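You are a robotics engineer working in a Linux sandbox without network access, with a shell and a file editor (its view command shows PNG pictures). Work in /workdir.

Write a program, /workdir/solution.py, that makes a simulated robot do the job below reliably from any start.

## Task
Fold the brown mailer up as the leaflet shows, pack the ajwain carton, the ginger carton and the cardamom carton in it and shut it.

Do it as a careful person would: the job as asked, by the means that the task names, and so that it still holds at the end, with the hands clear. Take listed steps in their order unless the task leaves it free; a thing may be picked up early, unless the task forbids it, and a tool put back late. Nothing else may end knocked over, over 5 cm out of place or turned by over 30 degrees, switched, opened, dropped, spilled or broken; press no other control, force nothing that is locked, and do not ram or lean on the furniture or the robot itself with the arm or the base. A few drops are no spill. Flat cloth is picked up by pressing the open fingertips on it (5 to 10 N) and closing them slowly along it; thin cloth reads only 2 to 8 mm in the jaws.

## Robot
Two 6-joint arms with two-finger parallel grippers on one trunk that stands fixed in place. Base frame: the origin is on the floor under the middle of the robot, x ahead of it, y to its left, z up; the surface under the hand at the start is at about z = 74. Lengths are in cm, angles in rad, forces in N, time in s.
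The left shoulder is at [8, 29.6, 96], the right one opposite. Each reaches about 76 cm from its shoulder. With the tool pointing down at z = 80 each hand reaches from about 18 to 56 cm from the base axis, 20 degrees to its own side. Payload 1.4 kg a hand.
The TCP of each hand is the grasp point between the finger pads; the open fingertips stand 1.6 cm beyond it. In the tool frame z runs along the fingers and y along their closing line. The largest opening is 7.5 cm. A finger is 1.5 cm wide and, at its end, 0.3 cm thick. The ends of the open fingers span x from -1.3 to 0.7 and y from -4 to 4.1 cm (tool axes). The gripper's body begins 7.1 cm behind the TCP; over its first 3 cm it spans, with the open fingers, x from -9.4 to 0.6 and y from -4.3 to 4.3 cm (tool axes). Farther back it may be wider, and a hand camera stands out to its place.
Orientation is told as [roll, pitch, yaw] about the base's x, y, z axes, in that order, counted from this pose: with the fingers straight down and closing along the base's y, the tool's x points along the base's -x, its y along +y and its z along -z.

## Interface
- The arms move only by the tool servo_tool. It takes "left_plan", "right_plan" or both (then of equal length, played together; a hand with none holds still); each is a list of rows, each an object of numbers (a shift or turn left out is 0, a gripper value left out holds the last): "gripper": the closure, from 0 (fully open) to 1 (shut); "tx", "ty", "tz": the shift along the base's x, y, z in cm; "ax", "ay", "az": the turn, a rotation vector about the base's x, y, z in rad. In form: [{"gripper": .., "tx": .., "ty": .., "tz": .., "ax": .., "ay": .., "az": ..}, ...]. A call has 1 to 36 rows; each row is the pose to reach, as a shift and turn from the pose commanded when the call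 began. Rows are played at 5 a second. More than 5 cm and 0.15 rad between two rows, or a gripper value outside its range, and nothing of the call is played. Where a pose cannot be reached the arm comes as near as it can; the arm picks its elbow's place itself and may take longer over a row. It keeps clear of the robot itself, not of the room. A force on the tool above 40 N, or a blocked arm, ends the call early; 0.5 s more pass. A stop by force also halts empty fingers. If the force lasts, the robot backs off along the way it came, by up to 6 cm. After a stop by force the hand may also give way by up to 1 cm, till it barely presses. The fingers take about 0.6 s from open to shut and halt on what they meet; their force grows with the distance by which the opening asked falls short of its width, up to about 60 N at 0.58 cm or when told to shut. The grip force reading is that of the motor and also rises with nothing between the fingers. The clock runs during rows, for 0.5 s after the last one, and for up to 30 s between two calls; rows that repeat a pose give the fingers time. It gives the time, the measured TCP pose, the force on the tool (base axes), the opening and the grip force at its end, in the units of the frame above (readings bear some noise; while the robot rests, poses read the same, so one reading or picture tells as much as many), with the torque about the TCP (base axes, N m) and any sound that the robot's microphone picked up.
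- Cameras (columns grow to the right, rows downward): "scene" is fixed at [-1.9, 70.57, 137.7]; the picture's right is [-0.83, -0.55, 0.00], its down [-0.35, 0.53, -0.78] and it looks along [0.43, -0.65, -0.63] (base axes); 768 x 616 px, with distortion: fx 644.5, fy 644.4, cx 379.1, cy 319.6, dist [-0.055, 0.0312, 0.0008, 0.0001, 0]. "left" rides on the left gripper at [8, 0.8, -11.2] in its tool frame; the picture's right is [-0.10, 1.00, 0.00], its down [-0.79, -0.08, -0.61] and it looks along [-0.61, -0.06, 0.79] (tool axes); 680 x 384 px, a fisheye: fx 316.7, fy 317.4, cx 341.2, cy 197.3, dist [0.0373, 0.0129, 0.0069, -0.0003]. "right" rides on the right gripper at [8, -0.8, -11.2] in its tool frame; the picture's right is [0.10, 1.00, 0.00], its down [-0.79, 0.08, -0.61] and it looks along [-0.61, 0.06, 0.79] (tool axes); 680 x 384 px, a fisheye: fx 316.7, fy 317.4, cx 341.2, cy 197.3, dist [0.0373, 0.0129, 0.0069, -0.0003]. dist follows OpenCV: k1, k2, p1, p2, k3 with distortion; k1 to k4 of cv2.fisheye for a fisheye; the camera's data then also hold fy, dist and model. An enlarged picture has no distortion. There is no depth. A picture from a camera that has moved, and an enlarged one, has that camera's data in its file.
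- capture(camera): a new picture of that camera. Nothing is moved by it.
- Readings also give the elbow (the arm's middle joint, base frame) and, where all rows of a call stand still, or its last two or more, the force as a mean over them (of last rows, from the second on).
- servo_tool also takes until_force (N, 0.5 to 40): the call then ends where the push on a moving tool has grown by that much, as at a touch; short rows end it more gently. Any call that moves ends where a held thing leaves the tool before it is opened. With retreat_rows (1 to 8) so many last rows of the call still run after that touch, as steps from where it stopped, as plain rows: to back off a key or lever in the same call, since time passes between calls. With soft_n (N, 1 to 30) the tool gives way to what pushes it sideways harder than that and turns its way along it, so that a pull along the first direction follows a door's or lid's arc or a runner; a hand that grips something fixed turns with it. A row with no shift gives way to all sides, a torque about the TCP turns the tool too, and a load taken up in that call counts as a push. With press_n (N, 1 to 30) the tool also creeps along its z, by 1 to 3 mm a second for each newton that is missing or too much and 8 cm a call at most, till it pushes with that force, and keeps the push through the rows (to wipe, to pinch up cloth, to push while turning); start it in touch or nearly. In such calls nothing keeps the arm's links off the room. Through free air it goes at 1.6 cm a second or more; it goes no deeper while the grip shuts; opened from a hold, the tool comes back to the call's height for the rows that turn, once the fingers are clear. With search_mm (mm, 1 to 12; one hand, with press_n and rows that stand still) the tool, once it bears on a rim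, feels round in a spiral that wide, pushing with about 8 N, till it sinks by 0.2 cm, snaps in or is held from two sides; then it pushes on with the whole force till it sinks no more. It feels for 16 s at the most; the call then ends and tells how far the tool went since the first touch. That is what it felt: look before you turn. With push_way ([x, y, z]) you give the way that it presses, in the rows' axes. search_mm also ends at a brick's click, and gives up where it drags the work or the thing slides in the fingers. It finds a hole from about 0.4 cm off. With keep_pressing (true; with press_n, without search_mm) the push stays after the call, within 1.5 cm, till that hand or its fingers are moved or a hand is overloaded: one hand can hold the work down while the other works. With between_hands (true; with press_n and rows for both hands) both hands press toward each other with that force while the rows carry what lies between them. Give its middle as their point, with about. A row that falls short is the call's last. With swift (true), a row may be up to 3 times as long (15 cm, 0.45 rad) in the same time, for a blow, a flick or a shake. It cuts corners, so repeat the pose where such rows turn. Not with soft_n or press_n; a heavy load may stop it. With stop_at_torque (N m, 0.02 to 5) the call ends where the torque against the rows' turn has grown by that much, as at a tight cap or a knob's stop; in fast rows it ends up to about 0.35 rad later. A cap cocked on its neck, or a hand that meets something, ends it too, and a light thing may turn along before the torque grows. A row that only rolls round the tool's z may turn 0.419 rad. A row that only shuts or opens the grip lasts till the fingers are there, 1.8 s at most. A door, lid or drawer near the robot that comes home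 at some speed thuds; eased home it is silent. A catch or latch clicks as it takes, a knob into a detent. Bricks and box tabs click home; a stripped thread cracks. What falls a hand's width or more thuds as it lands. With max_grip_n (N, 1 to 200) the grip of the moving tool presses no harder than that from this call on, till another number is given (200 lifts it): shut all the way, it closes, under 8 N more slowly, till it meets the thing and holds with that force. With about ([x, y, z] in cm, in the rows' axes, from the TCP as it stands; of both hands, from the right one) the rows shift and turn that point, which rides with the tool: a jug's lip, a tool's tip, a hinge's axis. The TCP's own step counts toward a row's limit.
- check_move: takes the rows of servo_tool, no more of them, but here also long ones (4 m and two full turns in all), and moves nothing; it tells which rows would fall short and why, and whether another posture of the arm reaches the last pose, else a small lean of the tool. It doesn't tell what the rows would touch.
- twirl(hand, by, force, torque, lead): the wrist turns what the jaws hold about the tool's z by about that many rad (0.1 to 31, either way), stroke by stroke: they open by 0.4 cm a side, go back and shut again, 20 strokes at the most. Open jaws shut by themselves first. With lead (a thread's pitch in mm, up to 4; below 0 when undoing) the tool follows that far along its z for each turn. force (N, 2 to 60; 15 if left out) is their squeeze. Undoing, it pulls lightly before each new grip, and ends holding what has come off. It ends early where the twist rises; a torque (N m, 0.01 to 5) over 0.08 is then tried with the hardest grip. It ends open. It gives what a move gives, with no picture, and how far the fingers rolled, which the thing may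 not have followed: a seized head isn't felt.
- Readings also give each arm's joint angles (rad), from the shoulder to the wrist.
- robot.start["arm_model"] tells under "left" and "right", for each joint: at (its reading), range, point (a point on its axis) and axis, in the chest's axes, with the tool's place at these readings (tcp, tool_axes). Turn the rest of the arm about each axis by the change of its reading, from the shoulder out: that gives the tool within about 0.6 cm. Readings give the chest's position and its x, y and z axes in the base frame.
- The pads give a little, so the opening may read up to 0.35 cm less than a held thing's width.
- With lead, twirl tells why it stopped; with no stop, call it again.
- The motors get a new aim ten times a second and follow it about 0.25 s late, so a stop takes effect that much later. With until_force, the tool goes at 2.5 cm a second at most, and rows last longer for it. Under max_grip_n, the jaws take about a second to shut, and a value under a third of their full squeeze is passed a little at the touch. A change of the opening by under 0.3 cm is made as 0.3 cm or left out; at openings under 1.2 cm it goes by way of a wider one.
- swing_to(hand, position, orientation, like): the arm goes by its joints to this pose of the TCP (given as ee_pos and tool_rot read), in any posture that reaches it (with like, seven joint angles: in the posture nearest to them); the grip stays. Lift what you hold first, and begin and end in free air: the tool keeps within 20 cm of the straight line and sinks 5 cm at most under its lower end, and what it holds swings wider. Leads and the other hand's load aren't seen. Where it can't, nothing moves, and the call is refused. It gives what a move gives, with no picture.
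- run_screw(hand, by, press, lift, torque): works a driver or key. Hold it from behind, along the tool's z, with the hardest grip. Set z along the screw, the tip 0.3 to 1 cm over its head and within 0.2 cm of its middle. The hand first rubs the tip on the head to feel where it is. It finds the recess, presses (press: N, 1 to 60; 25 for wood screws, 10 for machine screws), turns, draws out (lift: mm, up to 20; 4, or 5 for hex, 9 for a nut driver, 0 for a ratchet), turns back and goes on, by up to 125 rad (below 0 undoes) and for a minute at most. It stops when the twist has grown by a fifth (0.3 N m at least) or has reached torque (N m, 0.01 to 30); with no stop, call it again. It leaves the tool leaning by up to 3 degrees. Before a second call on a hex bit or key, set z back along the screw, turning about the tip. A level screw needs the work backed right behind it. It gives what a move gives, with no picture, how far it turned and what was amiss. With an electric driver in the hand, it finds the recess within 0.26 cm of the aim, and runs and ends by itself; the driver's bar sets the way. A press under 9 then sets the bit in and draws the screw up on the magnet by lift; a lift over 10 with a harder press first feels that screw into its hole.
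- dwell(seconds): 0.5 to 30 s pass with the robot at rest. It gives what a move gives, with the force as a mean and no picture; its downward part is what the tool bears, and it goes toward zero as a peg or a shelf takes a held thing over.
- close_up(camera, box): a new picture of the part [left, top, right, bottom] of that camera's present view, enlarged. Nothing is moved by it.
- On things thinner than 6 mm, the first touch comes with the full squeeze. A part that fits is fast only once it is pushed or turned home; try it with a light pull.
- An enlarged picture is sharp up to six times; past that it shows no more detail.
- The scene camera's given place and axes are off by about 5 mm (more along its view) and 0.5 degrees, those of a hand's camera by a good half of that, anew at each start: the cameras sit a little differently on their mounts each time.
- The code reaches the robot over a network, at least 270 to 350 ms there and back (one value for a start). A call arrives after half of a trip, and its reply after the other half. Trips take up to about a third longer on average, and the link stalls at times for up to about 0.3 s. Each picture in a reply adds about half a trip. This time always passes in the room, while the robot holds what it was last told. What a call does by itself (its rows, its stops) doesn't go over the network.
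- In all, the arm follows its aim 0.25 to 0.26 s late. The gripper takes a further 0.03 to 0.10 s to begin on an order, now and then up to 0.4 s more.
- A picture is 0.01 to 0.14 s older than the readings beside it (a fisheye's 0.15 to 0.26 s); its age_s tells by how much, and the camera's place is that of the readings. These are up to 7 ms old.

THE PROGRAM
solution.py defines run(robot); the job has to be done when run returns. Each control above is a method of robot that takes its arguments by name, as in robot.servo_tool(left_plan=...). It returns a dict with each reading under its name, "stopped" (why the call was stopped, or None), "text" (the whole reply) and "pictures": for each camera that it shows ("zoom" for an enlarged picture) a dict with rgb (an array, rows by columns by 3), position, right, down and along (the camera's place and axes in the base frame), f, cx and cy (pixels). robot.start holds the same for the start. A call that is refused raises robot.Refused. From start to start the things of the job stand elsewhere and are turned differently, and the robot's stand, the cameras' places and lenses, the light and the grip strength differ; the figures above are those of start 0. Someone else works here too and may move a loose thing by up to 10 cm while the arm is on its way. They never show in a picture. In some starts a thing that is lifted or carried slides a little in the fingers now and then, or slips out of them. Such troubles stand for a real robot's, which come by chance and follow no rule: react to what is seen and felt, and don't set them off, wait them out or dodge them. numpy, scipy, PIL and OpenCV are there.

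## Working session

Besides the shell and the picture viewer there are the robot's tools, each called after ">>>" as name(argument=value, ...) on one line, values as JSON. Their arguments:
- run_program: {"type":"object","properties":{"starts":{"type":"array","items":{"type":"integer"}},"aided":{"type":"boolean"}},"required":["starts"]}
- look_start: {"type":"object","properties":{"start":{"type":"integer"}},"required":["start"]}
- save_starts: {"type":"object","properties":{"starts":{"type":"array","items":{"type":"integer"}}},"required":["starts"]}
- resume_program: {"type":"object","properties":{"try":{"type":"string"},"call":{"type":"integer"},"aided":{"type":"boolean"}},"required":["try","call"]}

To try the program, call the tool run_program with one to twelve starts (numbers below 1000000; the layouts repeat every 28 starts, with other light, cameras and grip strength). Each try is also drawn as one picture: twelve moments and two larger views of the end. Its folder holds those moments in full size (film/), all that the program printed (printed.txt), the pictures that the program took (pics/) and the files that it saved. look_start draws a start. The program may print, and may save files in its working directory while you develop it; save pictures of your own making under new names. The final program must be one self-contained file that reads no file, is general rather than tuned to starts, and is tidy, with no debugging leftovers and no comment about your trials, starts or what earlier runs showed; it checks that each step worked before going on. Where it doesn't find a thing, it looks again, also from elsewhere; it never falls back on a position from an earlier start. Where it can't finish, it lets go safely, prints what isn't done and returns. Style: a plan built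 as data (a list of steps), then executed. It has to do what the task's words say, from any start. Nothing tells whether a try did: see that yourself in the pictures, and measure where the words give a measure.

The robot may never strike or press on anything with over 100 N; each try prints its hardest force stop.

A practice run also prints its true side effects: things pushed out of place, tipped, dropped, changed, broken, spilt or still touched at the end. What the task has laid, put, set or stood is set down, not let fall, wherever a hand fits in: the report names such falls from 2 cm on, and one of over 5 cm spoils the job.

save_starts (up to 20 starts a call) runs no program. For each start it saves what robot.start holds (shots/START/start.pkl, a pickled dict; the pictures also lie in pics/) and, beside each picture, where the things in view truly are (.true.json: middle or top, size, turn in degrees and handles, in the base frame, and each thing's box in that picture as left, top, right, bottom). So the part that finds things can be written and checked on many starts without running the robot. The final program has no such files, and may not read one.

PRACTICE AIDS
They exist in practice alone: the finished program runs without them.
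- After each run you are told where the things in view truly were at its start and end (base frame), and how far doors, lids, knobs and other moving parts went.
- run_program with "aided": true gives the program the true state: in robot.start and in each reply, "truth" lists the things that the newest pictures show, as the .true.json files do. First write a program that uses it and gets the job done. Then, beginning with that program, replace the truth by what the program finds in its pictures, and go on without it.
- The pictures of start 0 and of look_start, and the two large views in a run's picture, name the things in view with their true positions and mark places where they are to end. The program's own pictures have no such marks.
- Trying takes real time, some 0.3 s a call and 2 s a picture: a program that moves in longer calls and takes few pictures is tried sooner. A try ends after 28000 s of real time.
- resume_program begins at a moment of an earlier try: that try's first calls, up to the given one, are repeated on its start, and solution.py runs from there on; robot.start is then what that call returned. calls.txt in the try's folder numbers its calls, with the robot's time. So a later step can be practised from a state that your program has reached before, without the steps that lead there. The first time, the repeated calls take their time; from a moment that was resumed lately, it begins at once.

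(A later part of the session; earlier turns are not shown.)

```bash
cd /workdir && ls && wc -l src/*.py && cat src/base.py src/model.py
```

```text
__pycache__
exp
last.sh
mk.py
mk.sh
pics
runs
shots
solution.py
src
start0
tmp
  222 src/base.py
   87 src/dev.py
    1 src/exp.py
  387 src/job.py
   97 src/model.py
    4 src/plan.py
  144 src/vision.py
  942 total
import copy
import re

import cv2
import numpy as np
from scipy.optimize import least_squares
from scipy.spatial.transform import Rotation as Rot

# ---- Small geometry (cm, N; angles in degrees where a name ends in d or the plan gives them) ----
HANDS = ('left', 'right')
SIDE = {'left': 1, 'right': -1}
OTHER = {'left': 'right', 'right': 'left'}
UP = np.array([0, 0, 1.0])
DOWN = np.diag([-1.0, 1.0, -1.0])
norm = np.linalg.norm


class Trouble(Exception):
    """A step did not work."""


def vec(*a): return np.array(a, float)
def unit(v): return np.asarray(v, float) / norm(v)
def turn(v): return cv2.Rodrigues(np.asarray(v, float).reshape(3, 1))[0]
def spin(deg): return turn(UP * np.radians(deg))
def rotvec(R): return Rot.from_matrix(R).as_rotvec()
def sind(a): return np.sin(np.radians(a))
def cosd(a): return np.cos(np.radians(a))
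def tand(a): return np.tan(np.radians(a))
def atand(y, x): return np.degrees(np.arctan2(y, x))
def wrap(a, period=360): return (a + period / 2) % period - period / 2


def tool(z, x):
    """The tool's axes: fingers along z, camera side toward x."""
    z = unit(z)
    x = unit(np.asarray(x, float) - z * (z @ x))
    return np.column_stack([x, np.cross(z, x), z])


# ---- The arms ----
JOINTS = [0, 1, 3, 4, 5, 6]
STIFF = vec(80, 80, 80, 12, 11, 11) * 100        # N cm / rad
RUB = vec(3, 9, 7, 5, 5, 4) / 1000               # lag of each joint from friction, rad
SAG = vec(0, 3, -3, 0, 0, 0) / 1000
FLEX = 0.08                                      # give of the links, as a share of the motors' give
TIP = vec(-0.2, 0, 1.6)                          # end of the shut fingers in the tool frame
GAPE = 7.5


class Chain:
    def __init__(self, model, chest):
        self.zero = np.array(model['at'])[JOINTS]
        self.limits = np.array(model['range'])[JOINTS]
        self.points = np.array(model['point'])[JOINTS] + chest
        self.axes = np.array([unit(model['axis'][j]) for j in JOINTS])
        self.tcp = np.array(model['tcp']) + chest
        self.R = Rot.from_matrix(np.array(model['tool_axes']).T).as_matrix()

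    def adjusted(self, x):
        """This arm with joint offsets x[:6], and its foot shifted by x[6:9] and turned by x[9:12]."""
        c, B, foot = copy.copy(self), turn(x[9:12]), self.points[0]
        c.zero, c.axes, c.R = self.zero - x[:6], self.axes @ B.T, B @ self.R
        c.points, c.tcp = ((p - foot) @ B.T + foot + x[6:9] for p in (self.points, self.tcp))
        return c

    def links(self, q):
        R, t, points, axes = np.eye(3), np.zeros(3), [], []
        for p, a, d in zip(self.points, self.axes, q - self.zero):
            points.append(R @ p + t)
            axes.append(R @ a)
            Q = turn(a * d)
            R, t = R @ Q, t + R @ (p - Q @ p)
        return R @ self.tcp + t, R @ self.R, np.array(points), np.array(axes)

    def fk(self, q): return self.links(q)[:2]

    def jac(self, q, off=np.zeros(3)):
        p, R, points, axes = self.links(q)
        return p, R, np.vstack([np.cross(axes, p + R @ off - points).T, axes.T])

    def ik(self, p, R, q, rounds=40):
        weight = vec(1, 1, 1, 20, 20, 20)
        for _ in range(rounds):
            a, B, J = self.jac(q)
            e, J = np.r_[p - a, rotvec(R @ B.T)] * weight, J * weight[:, None]
            if e @ e < 1e-4: break
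            dq = np.linalg.solve(J.T @ J + np.eye(6), J.T @ e)
            q = np.clip(q + dq * min(1, 0.4 / (np.abs(dq).max() + 1e-9)), *self.limits.T)
        return q, norm(e)


class Way:
    """A waypoint: the tool's point `off` is at p and bears on the work with f; the jaws are `gap` apart."""
    def __init__(self, p, R, gap=None, f=(0, 0, 0), off=TIP):
        self.p, self.R, self.gap, self.f, self.off = vec(*p), R, gap, vec(*f), vec(*off)

    @property
    def tcp(self): return self.p - self.R @ self.off

    def but(self, shift=(0, 0, 0), **changes):
        w = copy.copy(self)
        w.__dict__.update(changes)
        w.p, w.f = w.p + shift, vec(*w.f)
        return w

    def toward(self, o, t):
        p = self.tcp + self.R @ o.off
        return Way(p + (o.p - p) * t, turn(rotvec(o.R @ self.R.T) * t) @ self.R,
                   self.gap + (o.gap - self.gap) * t, self.f + (o.f - self.f) * t, o.off)


class Arm:
    """One arm: `told` is the kinematics that the robot reads and takes, `true` the calibrated one."""
    def __init__(self, name, start):
        self.name, self.side = name, SIDE[name]
        self.told = self.true = Chain(start['arm_model'][name], vec(*start['chest position']))
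        self.mount = np.zeros(6)
        self.read(start)
        self.rebase(self.width)

    def read(self, reply):
        get = lambda key: reply[f'{self.name}_{key}']
        self.reading = vec(*get('ee_pos')), Rot.from_euler('xyz', get('tool_rot')).as_matrix() @ DOWN
        self.q = self.told.ik(*self.reading, np.array(get('joint angles'))[JOINTS])[0]
        self.width = get('width')

    def rebase(self, gap):
        """Takes the measured pose as the commanded one."""
        self.sent, self.goal, self.loaded, self.lag = self.reading, self.q, self.q, np.zeros(6)
        p, R = self.true.fk(self.q)
        self.aim = Way(p + R @ TIP, R, gap)

    def pose(self): return self.true.fk(self.q - FLEX * (self.loaded - self.q))

    def tip(self):
        p, R = self.pose()
        return p + R @ self.aim.off

    def push(self):
        """The force of the tool on the work, from the give of the joints."""
        J, w = self.true.jac(self.q, self.aim.off)[2][:3], 1 / (STIFF * RUB)
        return np.linalg.lstsq(J.T * w[:, None], STIFF * (self.loaded - self.q) * w, rcond=None)[0]

    def reaches(self, w, margin=0.05):
        seed = vec(np.arctan2(w.p[1] - 30 * self.side, w.p[0] - 6), 0.5, 1.4, 1.0, 1.57, 0)
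        seed[4] = self.told.limits[4].mean()
        q, miss = self.true.ik(w.tcp, w.R, np.clip(seed, *self.true.limits.T), 60)
        return miss < 0.05 and np.abs(q - self.true.limits.T).min() > margin

    def rows(self, ways):
        """For each waypoint the joints' aim: led by their give under the load, and by their friction."""
        goal, before, lag, out = self.goal, self.q, self.lag, []
        for w in ways:
            goal, miss = self.true.ik(w.tcp, w.R, goal)
            if miss > 1.0: raise Trouble(f'the {self.name} hand cannot reach {np.round(w.p)}')
            give = self.true.jac(goal, w.off)[2][:3].T @ w.f / STIFF
            lag = np.clip(lag + 2 * (goal + FLEX * give - before), -RUB, RUB)
            before, loaded = goal + FLEX * give, goal + (1 + FLEX) * give
            out.append((self.told.fk(np.clip(loaded + lag + SAG, *self.told.limits.T)), w, goal, loaded, lag))
        return out


class Bot:
    def __init__(self, robot):
        self.robot, self.reply = robot, robot.start
        self.arm = {h: Arm(h, robot.start) for h in HANDS}

    def move(self, paths, step=4.0, hold=0, carrying=False, **options):
        """Plays waypoints, {hand: [Way, ...]}, of both hands in step with each other."""
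        now, ways = {h: self.arm[h].aim for h in paths}, {h: [] for h in paths}
        for i in range(max(map(len, paths.values()))):
            nxt = {h: p[min(i, len(p) - 1)] for h, p in paths.items()}
            nxt = {h: w.but(gap=now[h].gap) if w.gap is None else w for h, w in nxt.items()}
            n = max(max(norm(w.tcp - now[h].tcp) / step + norm(w.f - now[h].f) / 4,
                        norm(rotvec(w.R @ now[h].R.T)) / 0.12, 1) for h, w in nxt.items())
            n = int(np.ceil(n - 1e-6))
            for h in paths: ways[h] += [now[h].toward(nxt[h], (j + 1) / n) for j in range(n)]
            now = nxt
        rows = {h: self.arm[h].rows(w) for h, w in ways.items()}
        rows = {h: r + r[-1:] * hold for h, r in rows.items()}
        done, total = 0, max(map(len, rows.values()))
        while done < total:
            stop = self.play({h: r[done:done + 36] for h, r in rows.items()}, options)
            if not stop:
                done += 36
                continue
            log('STOP', stop[:150])
            pressing = {h: [a.aim] for h, a in self.arm.items() if h not in paths and a.aim.f.any()}
            for arm in self.arm.values(): arm.rebase(arm.aim.gap)
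            if pressing: self.move(pressing)
            if carrying or 'left the tool' not in stop: raise Trouble(f'a move ended early: {stop}')
            done = min(done + int(re.search(r'row (\d+)', stop)[1]), total - 1)
            return self.move({h: [row[1] for row in r[done:]] for h, r in rows.items()}, step, **options)

    def play(self, rows, options):
        """One call of the servo; returns why it ended early, if it did."""
        plans = {}
        for h, part in rows.items():
            p0, R0 = self.arm[h].sent
            plans[h + '_plan'] = [
                dict(zip(('tx', 'ty', 'tz', 'ax', 'ay', 'az', 'gripper'),
                         map(float, (*(p - p0), *rotvec(R @ R0.T), np.clip(1 - w.gap / GAPE, 0, 1)))))
                for (p, R), w, *_ in part]
        try:
            self.reply = self.robot.servo_tool(**plans, **options)
        except self.robot.Refused as why:
            raise Trouble(f'a move was refused: {why}')
        for arm in self.arm.values(): arm.read(self.reply)
        for h, part in rows.items():
            arm = self.arm[h]
            arm.sent, arm.aim, arm.goal, arm.loaded, arm.lag = part[-1]
        if not self.reply['stopped']:
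            short = [f'{k}: {v}' for k, v in self.reply.items() if 'out of reach' in k]
            if short:
                for h in rows: self.arm[h].rebase(self.arm[h].aim.gap)
                raise Trouble(f'a move fell short: {short}')
        return self.reply['stopped']

    def photo(self, camera):
        picture = self.robot.capture(camera=camera)['pictures'][camera]
        return View(picture, self.arm.get(camera))

# ---- The mailer: panels in the flat blank (u along the box, v toward the lid, cm) ----
TABLE, CARD = 74.0, 0.3
def both(half): return half + [(-u, v) for u, v in half[::-1]]
def blank():
    """name: (parent, a point of the crease, the way from the crease into the panel, outline)"""
    P = {'base': (None, None, None, both([(9.84, -5.65), (9.84, 5.65)])),
         'front': ('base', (0, -5.65), (0, -1), both([(0, -11.9), (.7, -12.2), (1, -12.9), (9.49, -12.9), (9.49, -5.65)])),
         'back': ('base', (0, 5.65), (0, 1), both([(9.49, 5.65), (9.49, 12.96)])),
         'lid': ('back', (0, 12.96), (0, 1), both([(8.72, 12.96), (8.72, 23.91)])),
         'tuck': ('lid', (0, 23.91), (0, 1), both([(8.4, 23.91), (8.4, 28.5), (8.1, 29.5), (7.4, 30.2), (6.4, 30.5)]))}
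    ear = [(9.49, 5.95), (14.45, 5.95), (14.8, 6.3), (14.8, 11.15), (12.3, 12.55), (9.49, 12.75)]
    for s, side in ((-1, 'left'), (1, 'right')):
        for name, parent, at, outline in (
                ('front ear', 'front', 9.49, [(u, -v) for u, v in ear]),
                ('back ear', 'back', 9.49, ear),
                ('outer', 'base', 9.84, [(9.84, -5.75), (17.14, -5.75), (17.14, 5.75), (9.84, 5.75)]),
                ('top', side + ' outer', 17.14, [(17.14, -5.3), (17.82, -5.3), (17.82, 5.3), (17.14, 5.3)]),
                ('inner', side + ' top', 17.82, [(17.82, -5.3), (24.85, -5.1), (24.85, 5.1), (17.82, 5.3)]),
                ('wing', 'lid', 8.72, [(8.72, 13.15), (10.5, 13.5), (12.2, 14.4), (13.8, 15.85), (15.2, 17.85), (15.2, 20.9), (8.72, 23.2)])):
            P[side + ' ' + name] = (parent, (s * at, 0), (s, 0), [(s * u, v) for u, v in outline])
    return P
PANELS = blank()

def fold(angles):
    """Each panel's turn and shift from the flat blank, for crease angles in degrees."""
    T = {}
    for name, (parent, at, way, _) in PANELS.items():
        if parent is None:
            T[name] = np.eye(3), np.zeros(3)
            continue
        Q, c = turn(vec(way[1], -way[0], 0) * np.radians(angles.get(name, 0))), vec(*at, CARD / 2)
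        R, t = T[parent]
        T[name] = R @ Q, t + R @ (c - Q @ c)
    return T

def inside(poly, pts):
    poly = np.asarray(poly); a, b = poly[:, None], np.roll(poly, -1, 0)[:, None]
    x, y = pts[:, 0], pts[:, 1]
    cut = (a[..., 1] > y) != (b[..., 1] > y)
    at = a[..., 0] + (y - a[..., 1]) * (b[..., 0] - a[..., 0]) / (b[..., 1] - a[..., 1] + 1e-12)
    return (cut & (x < at)).sum(0) % 2 == 1

def rim(poly, gap):
    """Points along an outline, and the outward normals there."""
    poly = np.asarray(poly, float); nxt = np.roll(poly, -1, 0)
    way = np.sign(np.sum(poly[:, 0] * nxt[:, 1] - poly[:, 1] * nxt[:, 0]))
    P, N = [], []
    for a, b in zip(poly, nxt):
        if norm(b - a) < 1e-6: continue
        n, d = max(1, round(norm(b - a) / gap)), unit(b - a)
        P += [a + (b - a) * (i + .5) / n for i in range(n)]; N += [(way * d[1], -way * d[0])] * n
    return np.array(P), np.array(N)


NAMES = list(PANELS)


class RIM:
    """Points along the outlines of all panels."""
    parts = [rim(outline, 0.7) for *_, outline in PANELS.values()]
    panel = np.concatenate([[i] * len(p) for i, (p, _) in enumerate(parts)])
    point, normal = (np.pad(np.vstack(a), ((0, 0), (0, 1))) for a in zip(*parts))


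class Box(dict):
    """The mailer's state: x, y and yaw of its base, and each crease's angle."""
    def __init__(self, x=0, y=0, yaw=0):
        super().__init__(dict.fromkeys(NAMES[1:], 0.0), x=x, y=y, yaw=yaw)

    def changed(self, by):
        box = copy.copy(self)
        for k, d in by.items(): box[k] += d
        return box

    @property
    def origin(self): return vec(self['x'], self['y'], TABLE)

    def panels(self):
        R = spin(self['yaw'])
        turns, shifts = map(np.array, zip(*fold(self).values()))
        return R @ turns, shifts @ R.T + self.origin

    def point(self, name, u, v, w=CARD / 2):
        R, t = (a[NAMES.index(name)] for a in self.panels())
        return R @ vec(u, v, w) + t

    def depth(self, eye, P, but=None):
        """How far each ray from the eye through P goes till it meets a panel."""
        rays = (P - eye) / norm(P - eye, axis=1)[:, None]
        out = np.full(len(P), np.inf)
        for i, (R, t) in enumerate(zip(*self.panels())):
            e, d = (eye - t) @ R, rays @ R
            far = (CARD / 2 - e[2]) / (d[:, 2] + 1e-12)
            hit = (far > 0) & inside(PANELS[NAMES[i]][3], e[:2] + d[:, :2] * far[:, None])
            out = np.where(hit & (but != i), np.minimum(out, far), out)
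        return out
```

```bash
cd /workdir && cat src/job.py src/plan.py src/exp.py src/dev.py
```

```text
# ---- The job ----
class Frame:
    """Axes to work in; they may be a mirror image, so that one motion serves both sides."""
    def __init__(self, origin, *axes):
        self.origin, self.A = origin, np.column_stack(axes)

    def p(self, *a): return self.origin + self.A @ vec(*a)
    def d(self, *a): return self.A @ vec(*a)
    def of(self, p): return (p - self.origin) @ self.A
    def tool(self, z, x): return tool(self.d(*z), self.d(*x))

    def way(self, p, R, gap=None, f=(0, 0, 0), off=TIP): return Way(self.p(*p), R, gap, self.d(*f), off)


def crease(box, name, toward=(-1, 0, 0)):
    """The frame of a crease: out along the unfolded panel, along the crease, and the way the panel folds."""
    parent, at, way, _ = PANELS[name]
    R = box.panels()[0][NAMES.index(parent)]
    out = R @ vec(*way, 0)
    along = np.cross(R[:, 2], out)
    return Frame(box.point(parent, *at), out, along * np.sign(along @ toward), R[:, 2])


def stance(hand, inward=0, forward=0, yaw=0):
    """Fingers down, then pointing inward and forward by these angles; yaw swings the camera to the hand's own side."""
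    s = SIDE[hand]
    return tool((tand(forward), -s * tand(inward), -1), (-cosd(yaw), s * sind(yaw), 0))


def pad(R, side, gap, x=0.0):
    """The end of the pad that lies toward side, in the tool frame."""
    return TIP + (x, np.sign(R[:, 1] @ side) * gap / 2, 0)


# Tool poses for the survey: ahead of and beside the blank, height, and the stance.
SURVEY = [(-4, 24, 22, 0, 0, 0), (-4, 14, 20, 10, 0, 70), (4, 20, 13, 0, -10, 100), (0, 0, 12, 25, -8, 85),
          (6, 16, 10, 35, 0, 25), (-7, 14, 9, 50, 20, 10), (-6, 3, 14, 0, 15, 0), (-2, 8, 16, 15, 20, -30)]


HOME = (40, 0)


class Job:
    def __init__(self, robot):
        self.bot = Bot(robot)
        self.arm = self.bot.arm
        self.box = None

    # -- moving about --
    def go(self, hand, *ways, **options): self.bot.move({hand: list(ways)}, **options)

    def rest(self, hand): return Way((34, 36 * SIDE[hand], TABLE + 22), stance(hand, yaw=30), GAPE)

    def park(self, *hands): self.bot.move({h: [self.rest(h)] for h in hands})

    def eased(self, hand, way):
        """The waypoint, with the tool leaning away from the shoulder as far as the arm needs to reach it."""
        axis = unit(np.cross(way.p - (6, 30 * SIDE[hand], 0), UP))
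        for lean in range(0, 50, 4):
            leaning = way.but(R=turn(axis * np.radians(lean)) @ way.R)
            if self.arm[hand].reaches(leaning): return leaning
        return way

    def settle(self, hand, way, within=0.15, rounds=3):
        """Brings the tool to the waypoint, making up for what the readings say it falls short."""
        arm, extra = self.arm[hand], np.zeros(3)
        for _ in range(rounds):
            miss = way.p - arm.tip()
            if norm(miss) < within: break
            extra += 0.8 * miss
            self.go(hand, way.but(extra), hold=1)

    # -- finding the blank, and each arm's true kinematics --
    def survey(self):
        start = self.bot.robot.start['pictures']
        first = [View(start['scene'])] + [View(start[h], self.arm[h]) for h in HANDS]
        box, score = spot_blank(first)
        if score < 0.5: raise Trouble('the blank is not in view')
        box = fit(first[:1], box, dict(x=3, y=3, yaw=6), reaches=(24, 12, 6, 3))[0]
        middle, views = box.point('base', 0, 4), []
        for hand in HANDS:
            s, arm = SIDE[hand], self.arm[hand]
            self.park(*HANDS)
            for ahead, beside, height, *angles in SURVEY:
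                p = np.clip(middle[0] + ahead, 32, 48), s * np.clip(s * middle[1] + beside, -2, 32), TABLE + height
                way = Way(p, stance(hand, *angles), GAPE)
                if arm.reaches(way):
                    self.go(hand, way, hold=1)
                    views.append(self.bot.photo(hand))
        self.park(*HANDS)
        self.box = self.calibrate(views, box)
        self.views = views

    def calibrate(self, views, box):
        seen = []
        for v in views:
            _, (shift,), (edges,), solution = fit([v], box, {}, play=(2.0, 0.08), reaches=(40, 30, 20, 12, 8, 4, 3))
            scale = np.repeat((2.0, 0.08), 3)
            spread = np.linalg.inv(solution.jac.T @ solution.jac) * np.outer(scale, scale) + np.diag(np.repeat((0.08, 0.003), 3) ** 2)
            share = edges.found.sum() / max(1, len(edges.found))
            log('view', v.hand, edges.found.sum(), round(share, 2), np.round(shift[:3], 1), np.round(np.degrees(shift[3:]), 1))
            if edges.found.sum() > 60: seen.append((v, v.moved(shift), np.linalg.cholesky(np.linalg.inv(spread)).T))
        prior = np.r_[.02, .02, .02, .06, .03, .04, 1.2, .5, .3, .006, .015, .005, .3, .3, .3, .005, .005, .005]
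        scale = np.r_[1.0, 1.0, 0.8, prior, prior]

        def misses(y):
            x = y * scale
            Q, out = spin(x[2]), []
            part = dict(zip(HANDS, x[3:].reshape(2, -1)))
            chain = {h: self.arm[h].told.adjusted(part[h]) for h in HANDS}
            for v, fitted, weight in seen:
                at, axes = v.placed(chain[v.hand].fk(v.q), part[v.hand][12:])
                at = Q.T @ (at - box.origin - (*x[:2], 0)) + box.origin
                m = weight @ np.r_[at - fitted.at, rotvec((axes @ Q).T @ fitted.axes)]
                out.append(m / (1 + (m @ m) / 30) ** 0.25)
            return np.r_[np.concatenate(out), y]
        solution = least_squares(misses, np.zeros(len(scale)), max_nfev=30)
        x = solution.x * scale
        log('calib', np.round(norm(solution.fun[:-len(scale)].reshape(-1, 6), axis=1), 1))
        for h, part in zip(HANDS, x[3:].reshape(2, -1)):
            arm = self.arm[h]
            arm.true, arm.mount = arm.told.adjusted(part), part[12:]
            p, R = arm.true.fk(arm.goal)
            arm.aim = Way(p + R @ TIP, R, arm.aim.gap)
            log(h, np.round(np.degrees(part[:6]), 1), np.round(part[6:9], 1), np.round(part[12:15], 2))
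        return box.changed(dict(x=x[0], y=x[1], yaw=x[2]))

    # -- sliding the blank --
    def drag(self, goal, spots, posture):
        """Two fingertips press on the card at their spots, and take the box to the goal."""
        by = {k: goal[k] - self.box[k] for k in ('x', 'y', 'yaw')}
        stages = [self.box.changed({k: d * t for k, d in by.items()}) for t in np.linspace(0, 1, 9)]
        paths = {}
        for h, spot in spots.items():
            P = np.array([b.point('base', *spot, CARD + 0.1) for b in stages])
            heading = np.gradient(P, axis=0)
            pull = 5.5 * heading / (norm(heading, axis=1)[:, None] + 0.02) - 10 * UP
            paths[h] = [Way(p, posture(h, p, b), 0, f) for p, b, f in zip(P, stages, pull)]
        self.bot.move({h: [p[0].but(UP * z, f=(0, 0, 0)) for z in (10, 2)] for h, p in paths.items()})
        self.bot.move({h: [p[0].but(f=(0, 0, 0)), p[0].but(f=-10 * UP)] + p for h, p in paths.items()}, step=1.5, hold=2)
        trace(self, 'slid')
        self.bot.move({h: [p[-1].but(UP * z, f=(0, 0, -f), p=self.arm[h].tip()) for z, f in ((0, 6), (0.5, 0), (10, 0))]
                       for h, p in paths.items()})
        self.box = goal

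    def place(self, x, y, yaw):
        """Slides the flat blank to this pose, with a hand on either side of its middle."""
        for _ in range(5):
            by = np.clip(1.1 * wrap(yaw - self.box['yaw']), -68, 68)
            if norm(self.box.origin[:2] - (x, y)) < 1.5 and abs(by) < 6: return
            goal = self.box.changed(dict(yaw=by))
            goal = goal.changed(dict(zip('xy', vec(x, y, 0) + spin(yaw) @ vec(0, 3, 0) - goal.point('base', 0, 3))))
            spots = {h: (0, 3) + (spin(-self.box['yaw'] - by / 2) @ vec(0, 12 * SIDE[h], 0))[:2] for h in HANDS}
            self.drag(goal, spots, lambda h, p, b: stance(h, 12, np.interp(p[0], (44, 60), (0, 26)), 55))
            self.look()
        raise Trouble('the blank does not slide to its place')

    def lay_across(self):
        side = 1 if cosd(self.box['yaw']) < 0 else -1
        self.place(41, 7 * side, -90 - 70 * side)

    def hands(self):
        """The hand on the front wall's side, and the hand on the lid's."""
        return HANDS if cosd(self.box['yaw']) < 0 else HANDS[::-1]

    def turn_to_face(self):
        """Takes the box by its front wall and turns it till that wall faces the robot."""
        other, hand = self.hands()
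        s = SIDE[hand]

        def grip(box, gap, r=5.0):
            u = s * spin(box['yaw'])[:, 0]
            return Way(box.point('base', -5 * s, -5.65, r), tool(0.3 * u - UP, -u), gap)
        by = dict(x=HOME[0] - self.box['x'], y=HOME[1] - self.box['y'], yaw=wrap(-90 - self.box['yaw']))
        stages = [self.box.changed({k: d * t for k, d in by.items()}) for t in np.linspace(0, 1, 9)]
        self.park(other)
        self.go(hand, self.eased(hand, grip(self.box, 6, 10)), grip(self.box, 6))
        self.go(hand, grip(self.box, 0), hold=4, max_grip_n=30)
        trace(self, 'gripped')
        self.go(hand, *[grip(b, 0) for b in stages], step=2, hold=1)
        trace(self, 'turned')
        self.box = stages[-1]
        self.go(hand, grip(self.box, 5), hold=2, max_grip_n=200)
        self.go(hand, grip(self.box, 5, 10))
        self.look()

    # -- folding --
    def hold(self, hand, p, R, via=()):
        """Shut fingers press the base down at p."""
        way = Way(p + UP * 0.25, R, 0)
        way = self.eased(hand, way)
        self.go(hand, *[self.eased(hand, w) for w in (*via, way.but(UP * 10), way.but(UP * 2))])
        self.go(hand, way, way.but(f=-22 * UP), step=1.0)

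    def unhold(self, hand, height=10):
        free = self.arm[hand].aim.but(f=(0, 0, 0))
        self.go(hand, free, *[self.eased(hand, free.but(UP * z)) for z in (1.5, height)])

    def prise(self, hand, F, length, along, angle=36):
        """Starts a flat flap: one finger presses at its crease, the other squeezes its edge, and the hand rolls it up."""
        arm = self.arm[hand]
        slant = lambda a: F.tool((sind(a - 2.3), 0, -cosd(a - 2.3)), (0, 1, 0))

        def way(a, span, z=0, press=0, gap=GAPE):
            r, off = length - span, pad(slant(0), F.d(-1, 0, 0), span)
            return F.way((r * cosd(a), along, CARD / 2 + r * sind(a) + z), slant(a), gap, (0, 0, -press), off)
        span = GAPE - 1.3
        self.go(hand, way(0, span, 10), way(0, span, 1.5), hold=1)
        self.go(hand, way(0, span), way(0, span, 0, 20), step=1.0)
        self.go(hand, way(0, span, 0, 20, 5), hold=5, max_grip_n=14)
        trace(self, f'pinched {arm.width}')
        span = arm.width
        self.go(hand, *[way(a, span, 0, 20, 5) for a in np.linspace(0, angle, 9)], hold=10)
        trace(self, 'prised')
        self.go(hand, *[way(a, span, 0, 20, 5) for a in (angle - 10, angle - 18)])
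        self.go(hand, way(angle - 18, span, 0, 20), hold=2, max_grip_n=200)
        self.go(hand, way(angle - 18, span), way(angle - 18, span, 1.5).but(F.d(0.8, 0, 0)), way(0, span, 10))

    def arc(self, F, along, knots, R, gap=0, behind=0.3):
        """Waypoints for a fingertip behind a panel. Each knot: the panel's angle, the radius, the push on its face,
        and the push toward its crease."""
        ways = []
        for one, two in zip(knots, knots[1:]):
            for a, r, face, inward in np.linspace(one, two, 2 + int(abs(two[0] - one[0]) / 8))[bool(ways):]:
                Q = turn(vec(0, -np.radians(a), 0))
                ways.append(F.way(Q @ vec(r, along, -behind), R(a), gap, Q @ vec(-inward, 0, face)))
        return ways

    def slip_under(self, hand, F, length, along, R):
        """Shut fingers slide along the table, under the raised edge of a flap."""
        way = lambda r, z, f=(0, 0, 0): F.way((length + r, along, z), R, 0, f)
        self.go(hand, way(3, 9), way(1.6, 1.2))
        self.go(hand, way(1.3, 0.15, (0, 0, -2)), way(-1, 0.15, (-3, 0, -1)), step=0.7)
        trace(self, 'under')

    def sweep(self, hand, ways, parts=1, step=1.5, **options):
        for part in np.array_split(np.array(ways), parts):
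            self.go(hand, *part, step=step, **options)
            if parts > 1: trace(self)

    def wait(self, seconds): self.bot.reply = self.bot.robot.dwell(seconds=seconds)

    def start_front(self):
        hand, holder = self.hands()
        F = crease(self.box, 'front')
        self.hold(holder, F.p(-10.5, 3, 0), F.tool((tand(48), 0, -1), (0, 1, 0)))
        self.prise(hand, F, 7.25, 4)
        self.unhold(holder)

    def start_tuck(self):
        holder, hand = self.hands()
        F = crease(self.box, 'tuck')
        self.go(hand, F.way((0, 3, 10), F.tool((0, 0, -1), (0, 1, 0)), GAPE))
        B = crease(self.box, 'back')
        self.hold(holder, B.p(-6.5, -2, 0), B.tool((tand(54), 0, -1), (0, 1, 0)))
        self.prise(hand, F, 6.59, 2)

    def overfold(self, hand, F, along, R, angle):
        """A fingertip behind a wall takes it on, past upright, holds it there till the crease has set, and lets it back."""
        arc = lambda *knots: self.arc(F, along, knots, lambda a: R)
        far = (angle, 6.1, np.interp(angle, (128, 144, 160), (3.5, 12, 19)), 0)
        ways = arc((70, 6, 3.5, 0), (128, 6.1, 3.5, 0), far)
        self.sweep(hand, ways)
        trace(self, 'over')
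        way = ways[-1]
        for _ in range(3):
            r, _, z = F.of(self.arm[hand].tip())
            short = angle - 3 - atand(z, r)
            if abs(short) < 1.5: break
            way = way.but(f=way.f * (1 + np.clip(0.5 * short / norm(way.f), -0.3, 0.3)))
            self.go(hand, way, hold=2)
            trace(self, f'short {short:.1f}')
        self.wait(12)
        self.sweep(hand, arc(far, (128, 6.1, 3.5, 0), (100, 6, 0.5, 0), (60, 6, 0, 0)))
        self.go(hand, F.way((12, along + 1, 8), R))

    def raise_back(self):
        holder, hand = self.hands()
        F = crease(self.box, 'back')
        R = F.tool((-1, -0.5, -0.78), (0, 1, 0))
        arc = lambda *knots: self.arc(F, 2, knots, lambda a: R)
        self.slip_under(hand, F, 24.85, 2, R)
        self.sweep(hand, arc((1.5, 23.7, 0, 2), (12, 23.5, 0.7, 0), (40, 23.1, 1, 0), (115, 23.1, 1, 0), (50, 23.1, 0, 0)), step=3.5)
        self.sweep(hand, arc((50, 23.1, 0, 0), (45, 6, 0, 0), (70, 6, 3.5, 0)), step=2.5)
        self.overfold(hand, F, 2, R, 153)
        self.unhold(holder, 4)

    def raise_front(self):
        hand, holder = self.hands()
        F = crease(self.box, 'front')
        R, upright = F.tool((-1, -0.15, -0.7), (0, 1, 0)), F.tool((0, 0, -1), (0, 1, 0))
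        self.go(hand, F.way((10, 3, 8), R))
        self.hold(holder, F.p(-8.2, -3, 0), upright, [F.way(p, upright) for p in ((-25, 17, 20), (-5, 17, 20), (-5.5, 4, 13))])
        trace(self, 'holds')
        self.slip_under(hand, F, 7.25, 3, R)
        self.sweep(hand, self.arc(F, 3, [(6, 6.2, 1, 3), (25, 6.1, 4.5, 3), (50, 6, 3.5, 0), (70, 6, 3.5, 0)], lambda a: R))
        self.overfold(hand, F, 3, R, 153)
        self.unhold(holder)
        self.look()

    def side(self, hand):
        """The box's axes as seen from this hand's side: outward, toward the lid, and up."""
        R = spin(self.box['yaw'])
        return Frame(self.box.origin, -SIDE[hand] * R[:, 0], R[:, 1], UP)

    def steady(self, hand):
        """This hand reaches in between the walls and holds the base down."""
        S = self.side(hand)
        R = S.tool((0, 0.3, -1), (0, -1, 0))
        if self.arm[hand].aim.f[2] > -10: self.hold(hand, S.p(5.3, -0.7, CARD / 2), R, [S.way((13, -4, 13), R, 0)])

    def fold_ears(self, hand):
        S, holder = self.side(hand), OTHER[hand]
        R = S.tool((-1, 0, -1.15), (0, -0.1, 1))
        outside = lambda v, z=6: S.way((19, v, z), R, 0)
        if self.arm[hand].aim.f[2] < -10: self.unhold(hand)
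        self.go(hand, outside(-6, 14))
        self.steady(holder)
        for wall in ('front', 'back'):
            F = crease(self.box, f'{hand} {wall} ear', UP)
            arc = lambda *knots: [w.but(UP * (TABLE + 2.1 - w.p[2])) for w in self.arc(F, 5.65 + 2, knots, lambda a: R, behind=0.55)]
            begin = (self.box[f'{hand} {wall} ear'] - 28, 4.6, 0, 0)
            start = arc(begin, (0, 4.2, 0, 0))[0]
            self.go(hand, start.but(S.d(7, 0, 1)), start)
            self.sweep(hand, arc(begin, (begin[0] + 24, 4.3, 0, 0), (15, 4.3, 1.7, 0), (90, 4.4, 1.7, 0), (150, 4.3, 1.7, 0)), 3)
            self.wait(4)
            self.sweep(hand, arc((150, 4.3, 1.7, 0), (120, 4.4, 0, 0), (60, 4.6, 0, 0)))
            self.go(hand, outside(0, 5))
            trace(self, wall)
            self.look()
        self.go(hand, outside(-3, 14))

    def true_up(self, hand):
        """Nudges the back and the front in from outside, till they stand upright."""
        S = self.side(hand)
        R = S.tool((-1, 0, -0.85), (0, -0.1, 1))
        self.steady(OTHER[hand])
        self.go(hand, S.way((20, -2, 12), R, 0))
        for s in (1, -1):
            way = lambda u, v, z, f=0: S.way((u, v * s, z), R, 0, (0, -f * s, 0))
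            self.go(hand, way(19, 4, 6), way(17, 9, 4.5), way(8, 8.8, 4))
            self.go(hand, way(8, 7.2, 4), way(8, 6.2, 4, 3), step=1, hold=2)
            trace(self, 'nudged')
            self.go(hand, way(8, 8.5, 4), way(17, 9, 4.5))
        self.go(hand, S.way((20, -3, 13), R))
        trace(self, 'trued')

    def start_side(self, hand):
        S = self.side(hand)
        if self.arm[hand].aim.f[2] < -10: self.unhold(hand)
        self.go(hand, S.way((21, -3, 13), S.tool((0, 0, -1), (0, -1, 0)), GAPE))
        self.steady(OTHER[hand])
        self.prise(hand, crease(self.box, f'{hand} inner'), 7.15, 3)

    def roll_side(self, hand):
        S, F, v = self.side(hand), crease(self.box, f'{hand} outer'), 2.8
        R = lambda tilt, lean=40: S.tool((-sind(tilt), tand(lean), -cosd(tilt)), (0, -1, 0))
        self.slip_under(hand, F, 15.1, -v, R(55, 17))
        self.sweep(hand, self.arc(F, -v, [(2, 14.1, 0, 2), (14, 14, 1, 0), (40, 13.8, 1, 0), (100, 13.6, 1, 0)],
                                  lambda a: R(55, np.interp(a, (15, 70), (17, 40)))), step=2.5)
        trace(self, 'up')
        ways = []
        for angle, r, tilt, gap in ((115, 5.9, 50, 1), (140, 5.7, 28, 6.5), (165, 5.5, 15, 7.5), (190, 5.5, 10, 7.2),
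                                    (215, 5.5, 5, 5.6), (238, 5.6, 0, 4), (255, 5.7, 0, 2.6)):
            Q = turn(vec(0, -np.radians(angle), 0))
            p = vec(9.5, v, 7.9) + Q @ vec(r, 0, -0.5)
            ways.append(S.way(p, R(tilt), gap, Q @ vec(0, 0, 2.4 * (angle < 200)), pad(R(tilt), S.d(-1, 0, 0), gap)))
        self.sweep(hand, ways[:5])
        trace(self, 'caged')
        for w in ways[5:]: self.sweep(hand, [w]); trace(self)

    def lock_side(self, hand):
        S = self.side(hand)
        R = lambda tilt: S.tool((tand(tilt), tand(40), -1), (0, -1, 0))
        def foot(z, gap, f, tilt=0):
            return S.way((9.5, -2.3, z), R(tilt), gap, (0, 0, -f), (0.5, np.sign(R(0)[:, 1] @ S.d(1, 0, 0)) * max(0, gap / 2 - .5) * (tilt > 0), -5.9))
        self.go(hand, foot(8.1, 2.4, 6), foot(7.9, 1.3, 10), hold=4)
        for z, gap, f, tilt in ((7.8, 1.3, 16, 0), (7.6, 1.3, 26, 0), (7.6, .95, 26, 0), (7.6, .8, 26, 0), (7.6, .6, 26, 0), (7.6, 0, 26, 0), (7.6, 1.3, 26, 0)):
            self.go(hand, foot(z, gap, f, tilt), hold=7)
            trace(self, f'pressed {f} {gap} {tilt} w{self.arm[hand].width} {self.bot.reply[hand + "_finger_force"]} {self.bot.reply[hand + "_contact_force"]} t{ST["T"]["brown mailer left wall top"]["now"]} i{ST["T"]["brown mailer left inner wall"]["now"]} o{ST["T"]["brown mailer left outer wall"]["now"]}')
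        peek(self, hand)
        self.go(hand, foot(7.8, 0, 0))
        self.go(hand, foot(7.8, 4, 0), hold=2, max_grip_n=200)
        self.go(hand, foot(7.8, 4, 0).but(S.d(0, -3, 8)))
        self.look()


PLAN = [('survey',), ('lay_across',), ('start_front',), ('start_tuck',), ('raise_back',), ('raise_front',), ('turn_to_face',),
        ('fold_ears', 'right'), ('fold_ears', 'left'), ('start_side', 'left'), ('roll_side', 'left'), ('lock_side', 'left')]
PLAN=PLAN[:7]+[('start_side','left'),('roll_side','left'),('lock_side','left')]


import builtins, pickle, base64, zlib, traceback, time
np.set_printoptions(precision=2, suppress=True, linewidth=200)
SHORT={'front wall':('F','front'),'back wall':('B','back'),'lid':('Lid','lid'),'tuck flap':('Tk','tuck')}
for _s in HANDS:
    for _n,_k,_m in (('front ear','fe','front ear'),('back ear','be','back ear'),('outer wall','o','outer'),('wall top','t','top'),('inner wall','i','inner'),('lid wing','w','wing')): SHORT[f'{_s} {_n}']=(_s[0]+_k,f'{_s} {_m}')
def log(*a):
    with open('log.txt', 'a') as f: builtins.print(*a, file=f)
class Proxy:
    def __init__(s, r, st): s.r, s.st, s.start, s.Refused = r, st, r.start, r.Refused; s.see(r.start)
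    def see(s, rep):
        for t in rep.get('truth', []): s.st['T'][t['name']] = t
        if 'time' in rep: s.st['t'] = rep['time']
        for k in rep:
            if 'sound' in k or 'hear' in k or 'micro' in k: log('   SOUND', k, rep[k])
    def __getattr__(s, n):
        def call(**k):
            s.st['n'] += 1; rep = getattr(s.r, n)(**k); s.see(rep); return rep
        return call
ST = dict(n=0, T={}, ang={}, fix=None, t=0, pos=None)
def true_box(job):
    T = ST['T']; m = T.get('brown mailer')
    if not m: return None
    b = Box(*m['centre'][:2], m['yaw'])
    for n, (_, k) in SHORT.items(): b[k] = T.get('brown mailer ' + n, {}).get('now', 0)
    if ST['fix'] is None: ST['fix'] = (b.origin, job.box.origin, job.box['yaw'] - b['yaw'])
    o0, o1, dy = ST['fix']; b['x'], b['y'], _ = o1 + spin(dy) @ (b.origin - o0); b['yaw'] += dy
    return b
def peek(job, *cams):
    for c in cams: job.bot.robot.capture(camera=c)
def trace(job, tag=''):
    o = f'  {tag}'; f = lambda a, n=1: ','.join(f'{x:.{n}f}' for x in a).replace('-0.0', '0')
    b = true_box(job) if job.box else None
    if b:
        R = spin(job.box['yaw']); d = (b.origin - job.box.origin) @ R; dy = wrap(b['yaw'] - job.box['yaw']); m = ST['T']['brown mailer']
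        pos = f" M{f(d[:2])} y{dy:.0f}" + (f" tilt{m['tilt']}" if m['tilt'] else '')
        if pos != ST['pos']: o += pos; ST['pos'] = pos
        for s, k in SHORT.values():
            if abs(b[k] - ST['ang'].get(s, 0)) > .9: o += f' {s}={b[k]:.0f}'; ST['ang'][s] = b[k]
    if job.box:
        R = spin(job.box['yaw'])
        for h, a in job.arm.items():
            key = tuple(np.round(a.tip() * 2))
            if key == ST.get(h): continue
            ST[h] = key; o += f" |{h[0]} {f((a.tip()-job.box.origin)@R)} e{f((a.tip()-a.aim.p)@R)} P{f(a.push()@R,0)}"
            if norm(a.push()) > 7 and a.aim.f[2] > -5: o += f" raw{f(-vec(*job.bot.reply[h + '_contact_force'])@R,0)}"
            if abs(a.width - a.aim.gap) > .15: o += f' w{a.width}'
    log(o)
def cheat(job, *a, **k):
    job.box = true_box(job); log('  look', {k: round(float(job.box[k]), 1) for k in ('x', 'y', 'yaw')})
if not hasattr(Job, 'look'): Job.look = cheat
def snap(job, P=None, rad=18):
    v = View(ST['scene']); P = job.box.origin + UP * 7 if P is None else P; u = v.pixel(P); s = rad * v.lens['f'] / norm(P - v.at)
    job.bot.robot.close_up(camera='scene', box=[int(x) for x in (max(0, u[0] - s), max(0, u[1] - s * .8), min(768, u[0] + s), min(616, u[1] + s * .8))])
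def run(robot):
    first = 0
    if STATE:
        job, st, first = pickle.loads(zlib.decompress(base64.b64decode(STATE)))
        ST.update(st); j = Job.__new__(Job); j.__dict__ = job['job']; job_bot = Bot.__new__(Bot); job_bot.reply = job['reply']
        job_bot.arm = j.arm = {h: revive(a) for h, a in job['arm'].items()}; job_bot.robot = Proxy(robot, ST); j.bot = job_bot
        j.__dict__.update({k: revive(v) for k, v in j.__dict__.items() if k not in ('bot', 'arm')}); job = j
    else:
        ST['scene'] = dict(robot.start['pictures']['scene'], rgb=np.zeros((2, 2, 3), 'u1')); job = Job(Proxy(robot, ST))
    for i, (name, *args) in enumerate(PLAN + [('',)]):
        if i < first: continue
        state = dict(job={k: freeze(v) for k, v in job.__dict__.items() if k not in ('bot', 'arm', 'views')}, reply={k: v for k, v in job.bot.reply.items() if k != 'pictures'}, arm={h: freeze(a) for h, a in job.arm.items()})
        pickle.dump((state, ST, i), open(f'ck{i}.pkl', 'wb'))
        if i >= STOP or not name: break
        log(f"[{i}] {name} {args or ''} call {ST['n']} t={ST['t']:.0f}")
        try: getattr(job, name)(*args)
        except Exception as e:
            log('FAIL', repr(e) if isinstance(e, Trouble) else traceback.format_exc()[-900:]); trace(job, 'fail'); snap(job); return
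        trace(job, 'end')
    snap(job)
def freeze(o):
    if type(o).__name__ == 'Box': return ('@', 'Box', dict(o))
    if type(o).__name__ in ('Arm', 'Chain', 'Way', 'Frame'): return ('@', type(o).__name__, {k: freeze(v) for k, v in o.__dict__.items()})
    if type(o) is dict: return {k: freeze(v) for k, v in o.items()}
    return o
def revive(o):
    if type(o) is tuple and len(o) == 3 and type(o[0]) is str and o[0] == '@':
        c = globals()[o[1]]
        if c is Box: b = Box(); b.update(o[2]); return b
        x = c.__new__(c); x.__dict__ = {k: revive(v) for k, v in o[2].items()}; return x
    if type(o) is dict: return {k: revive(v) for k, v in o.items()}
    return o
```

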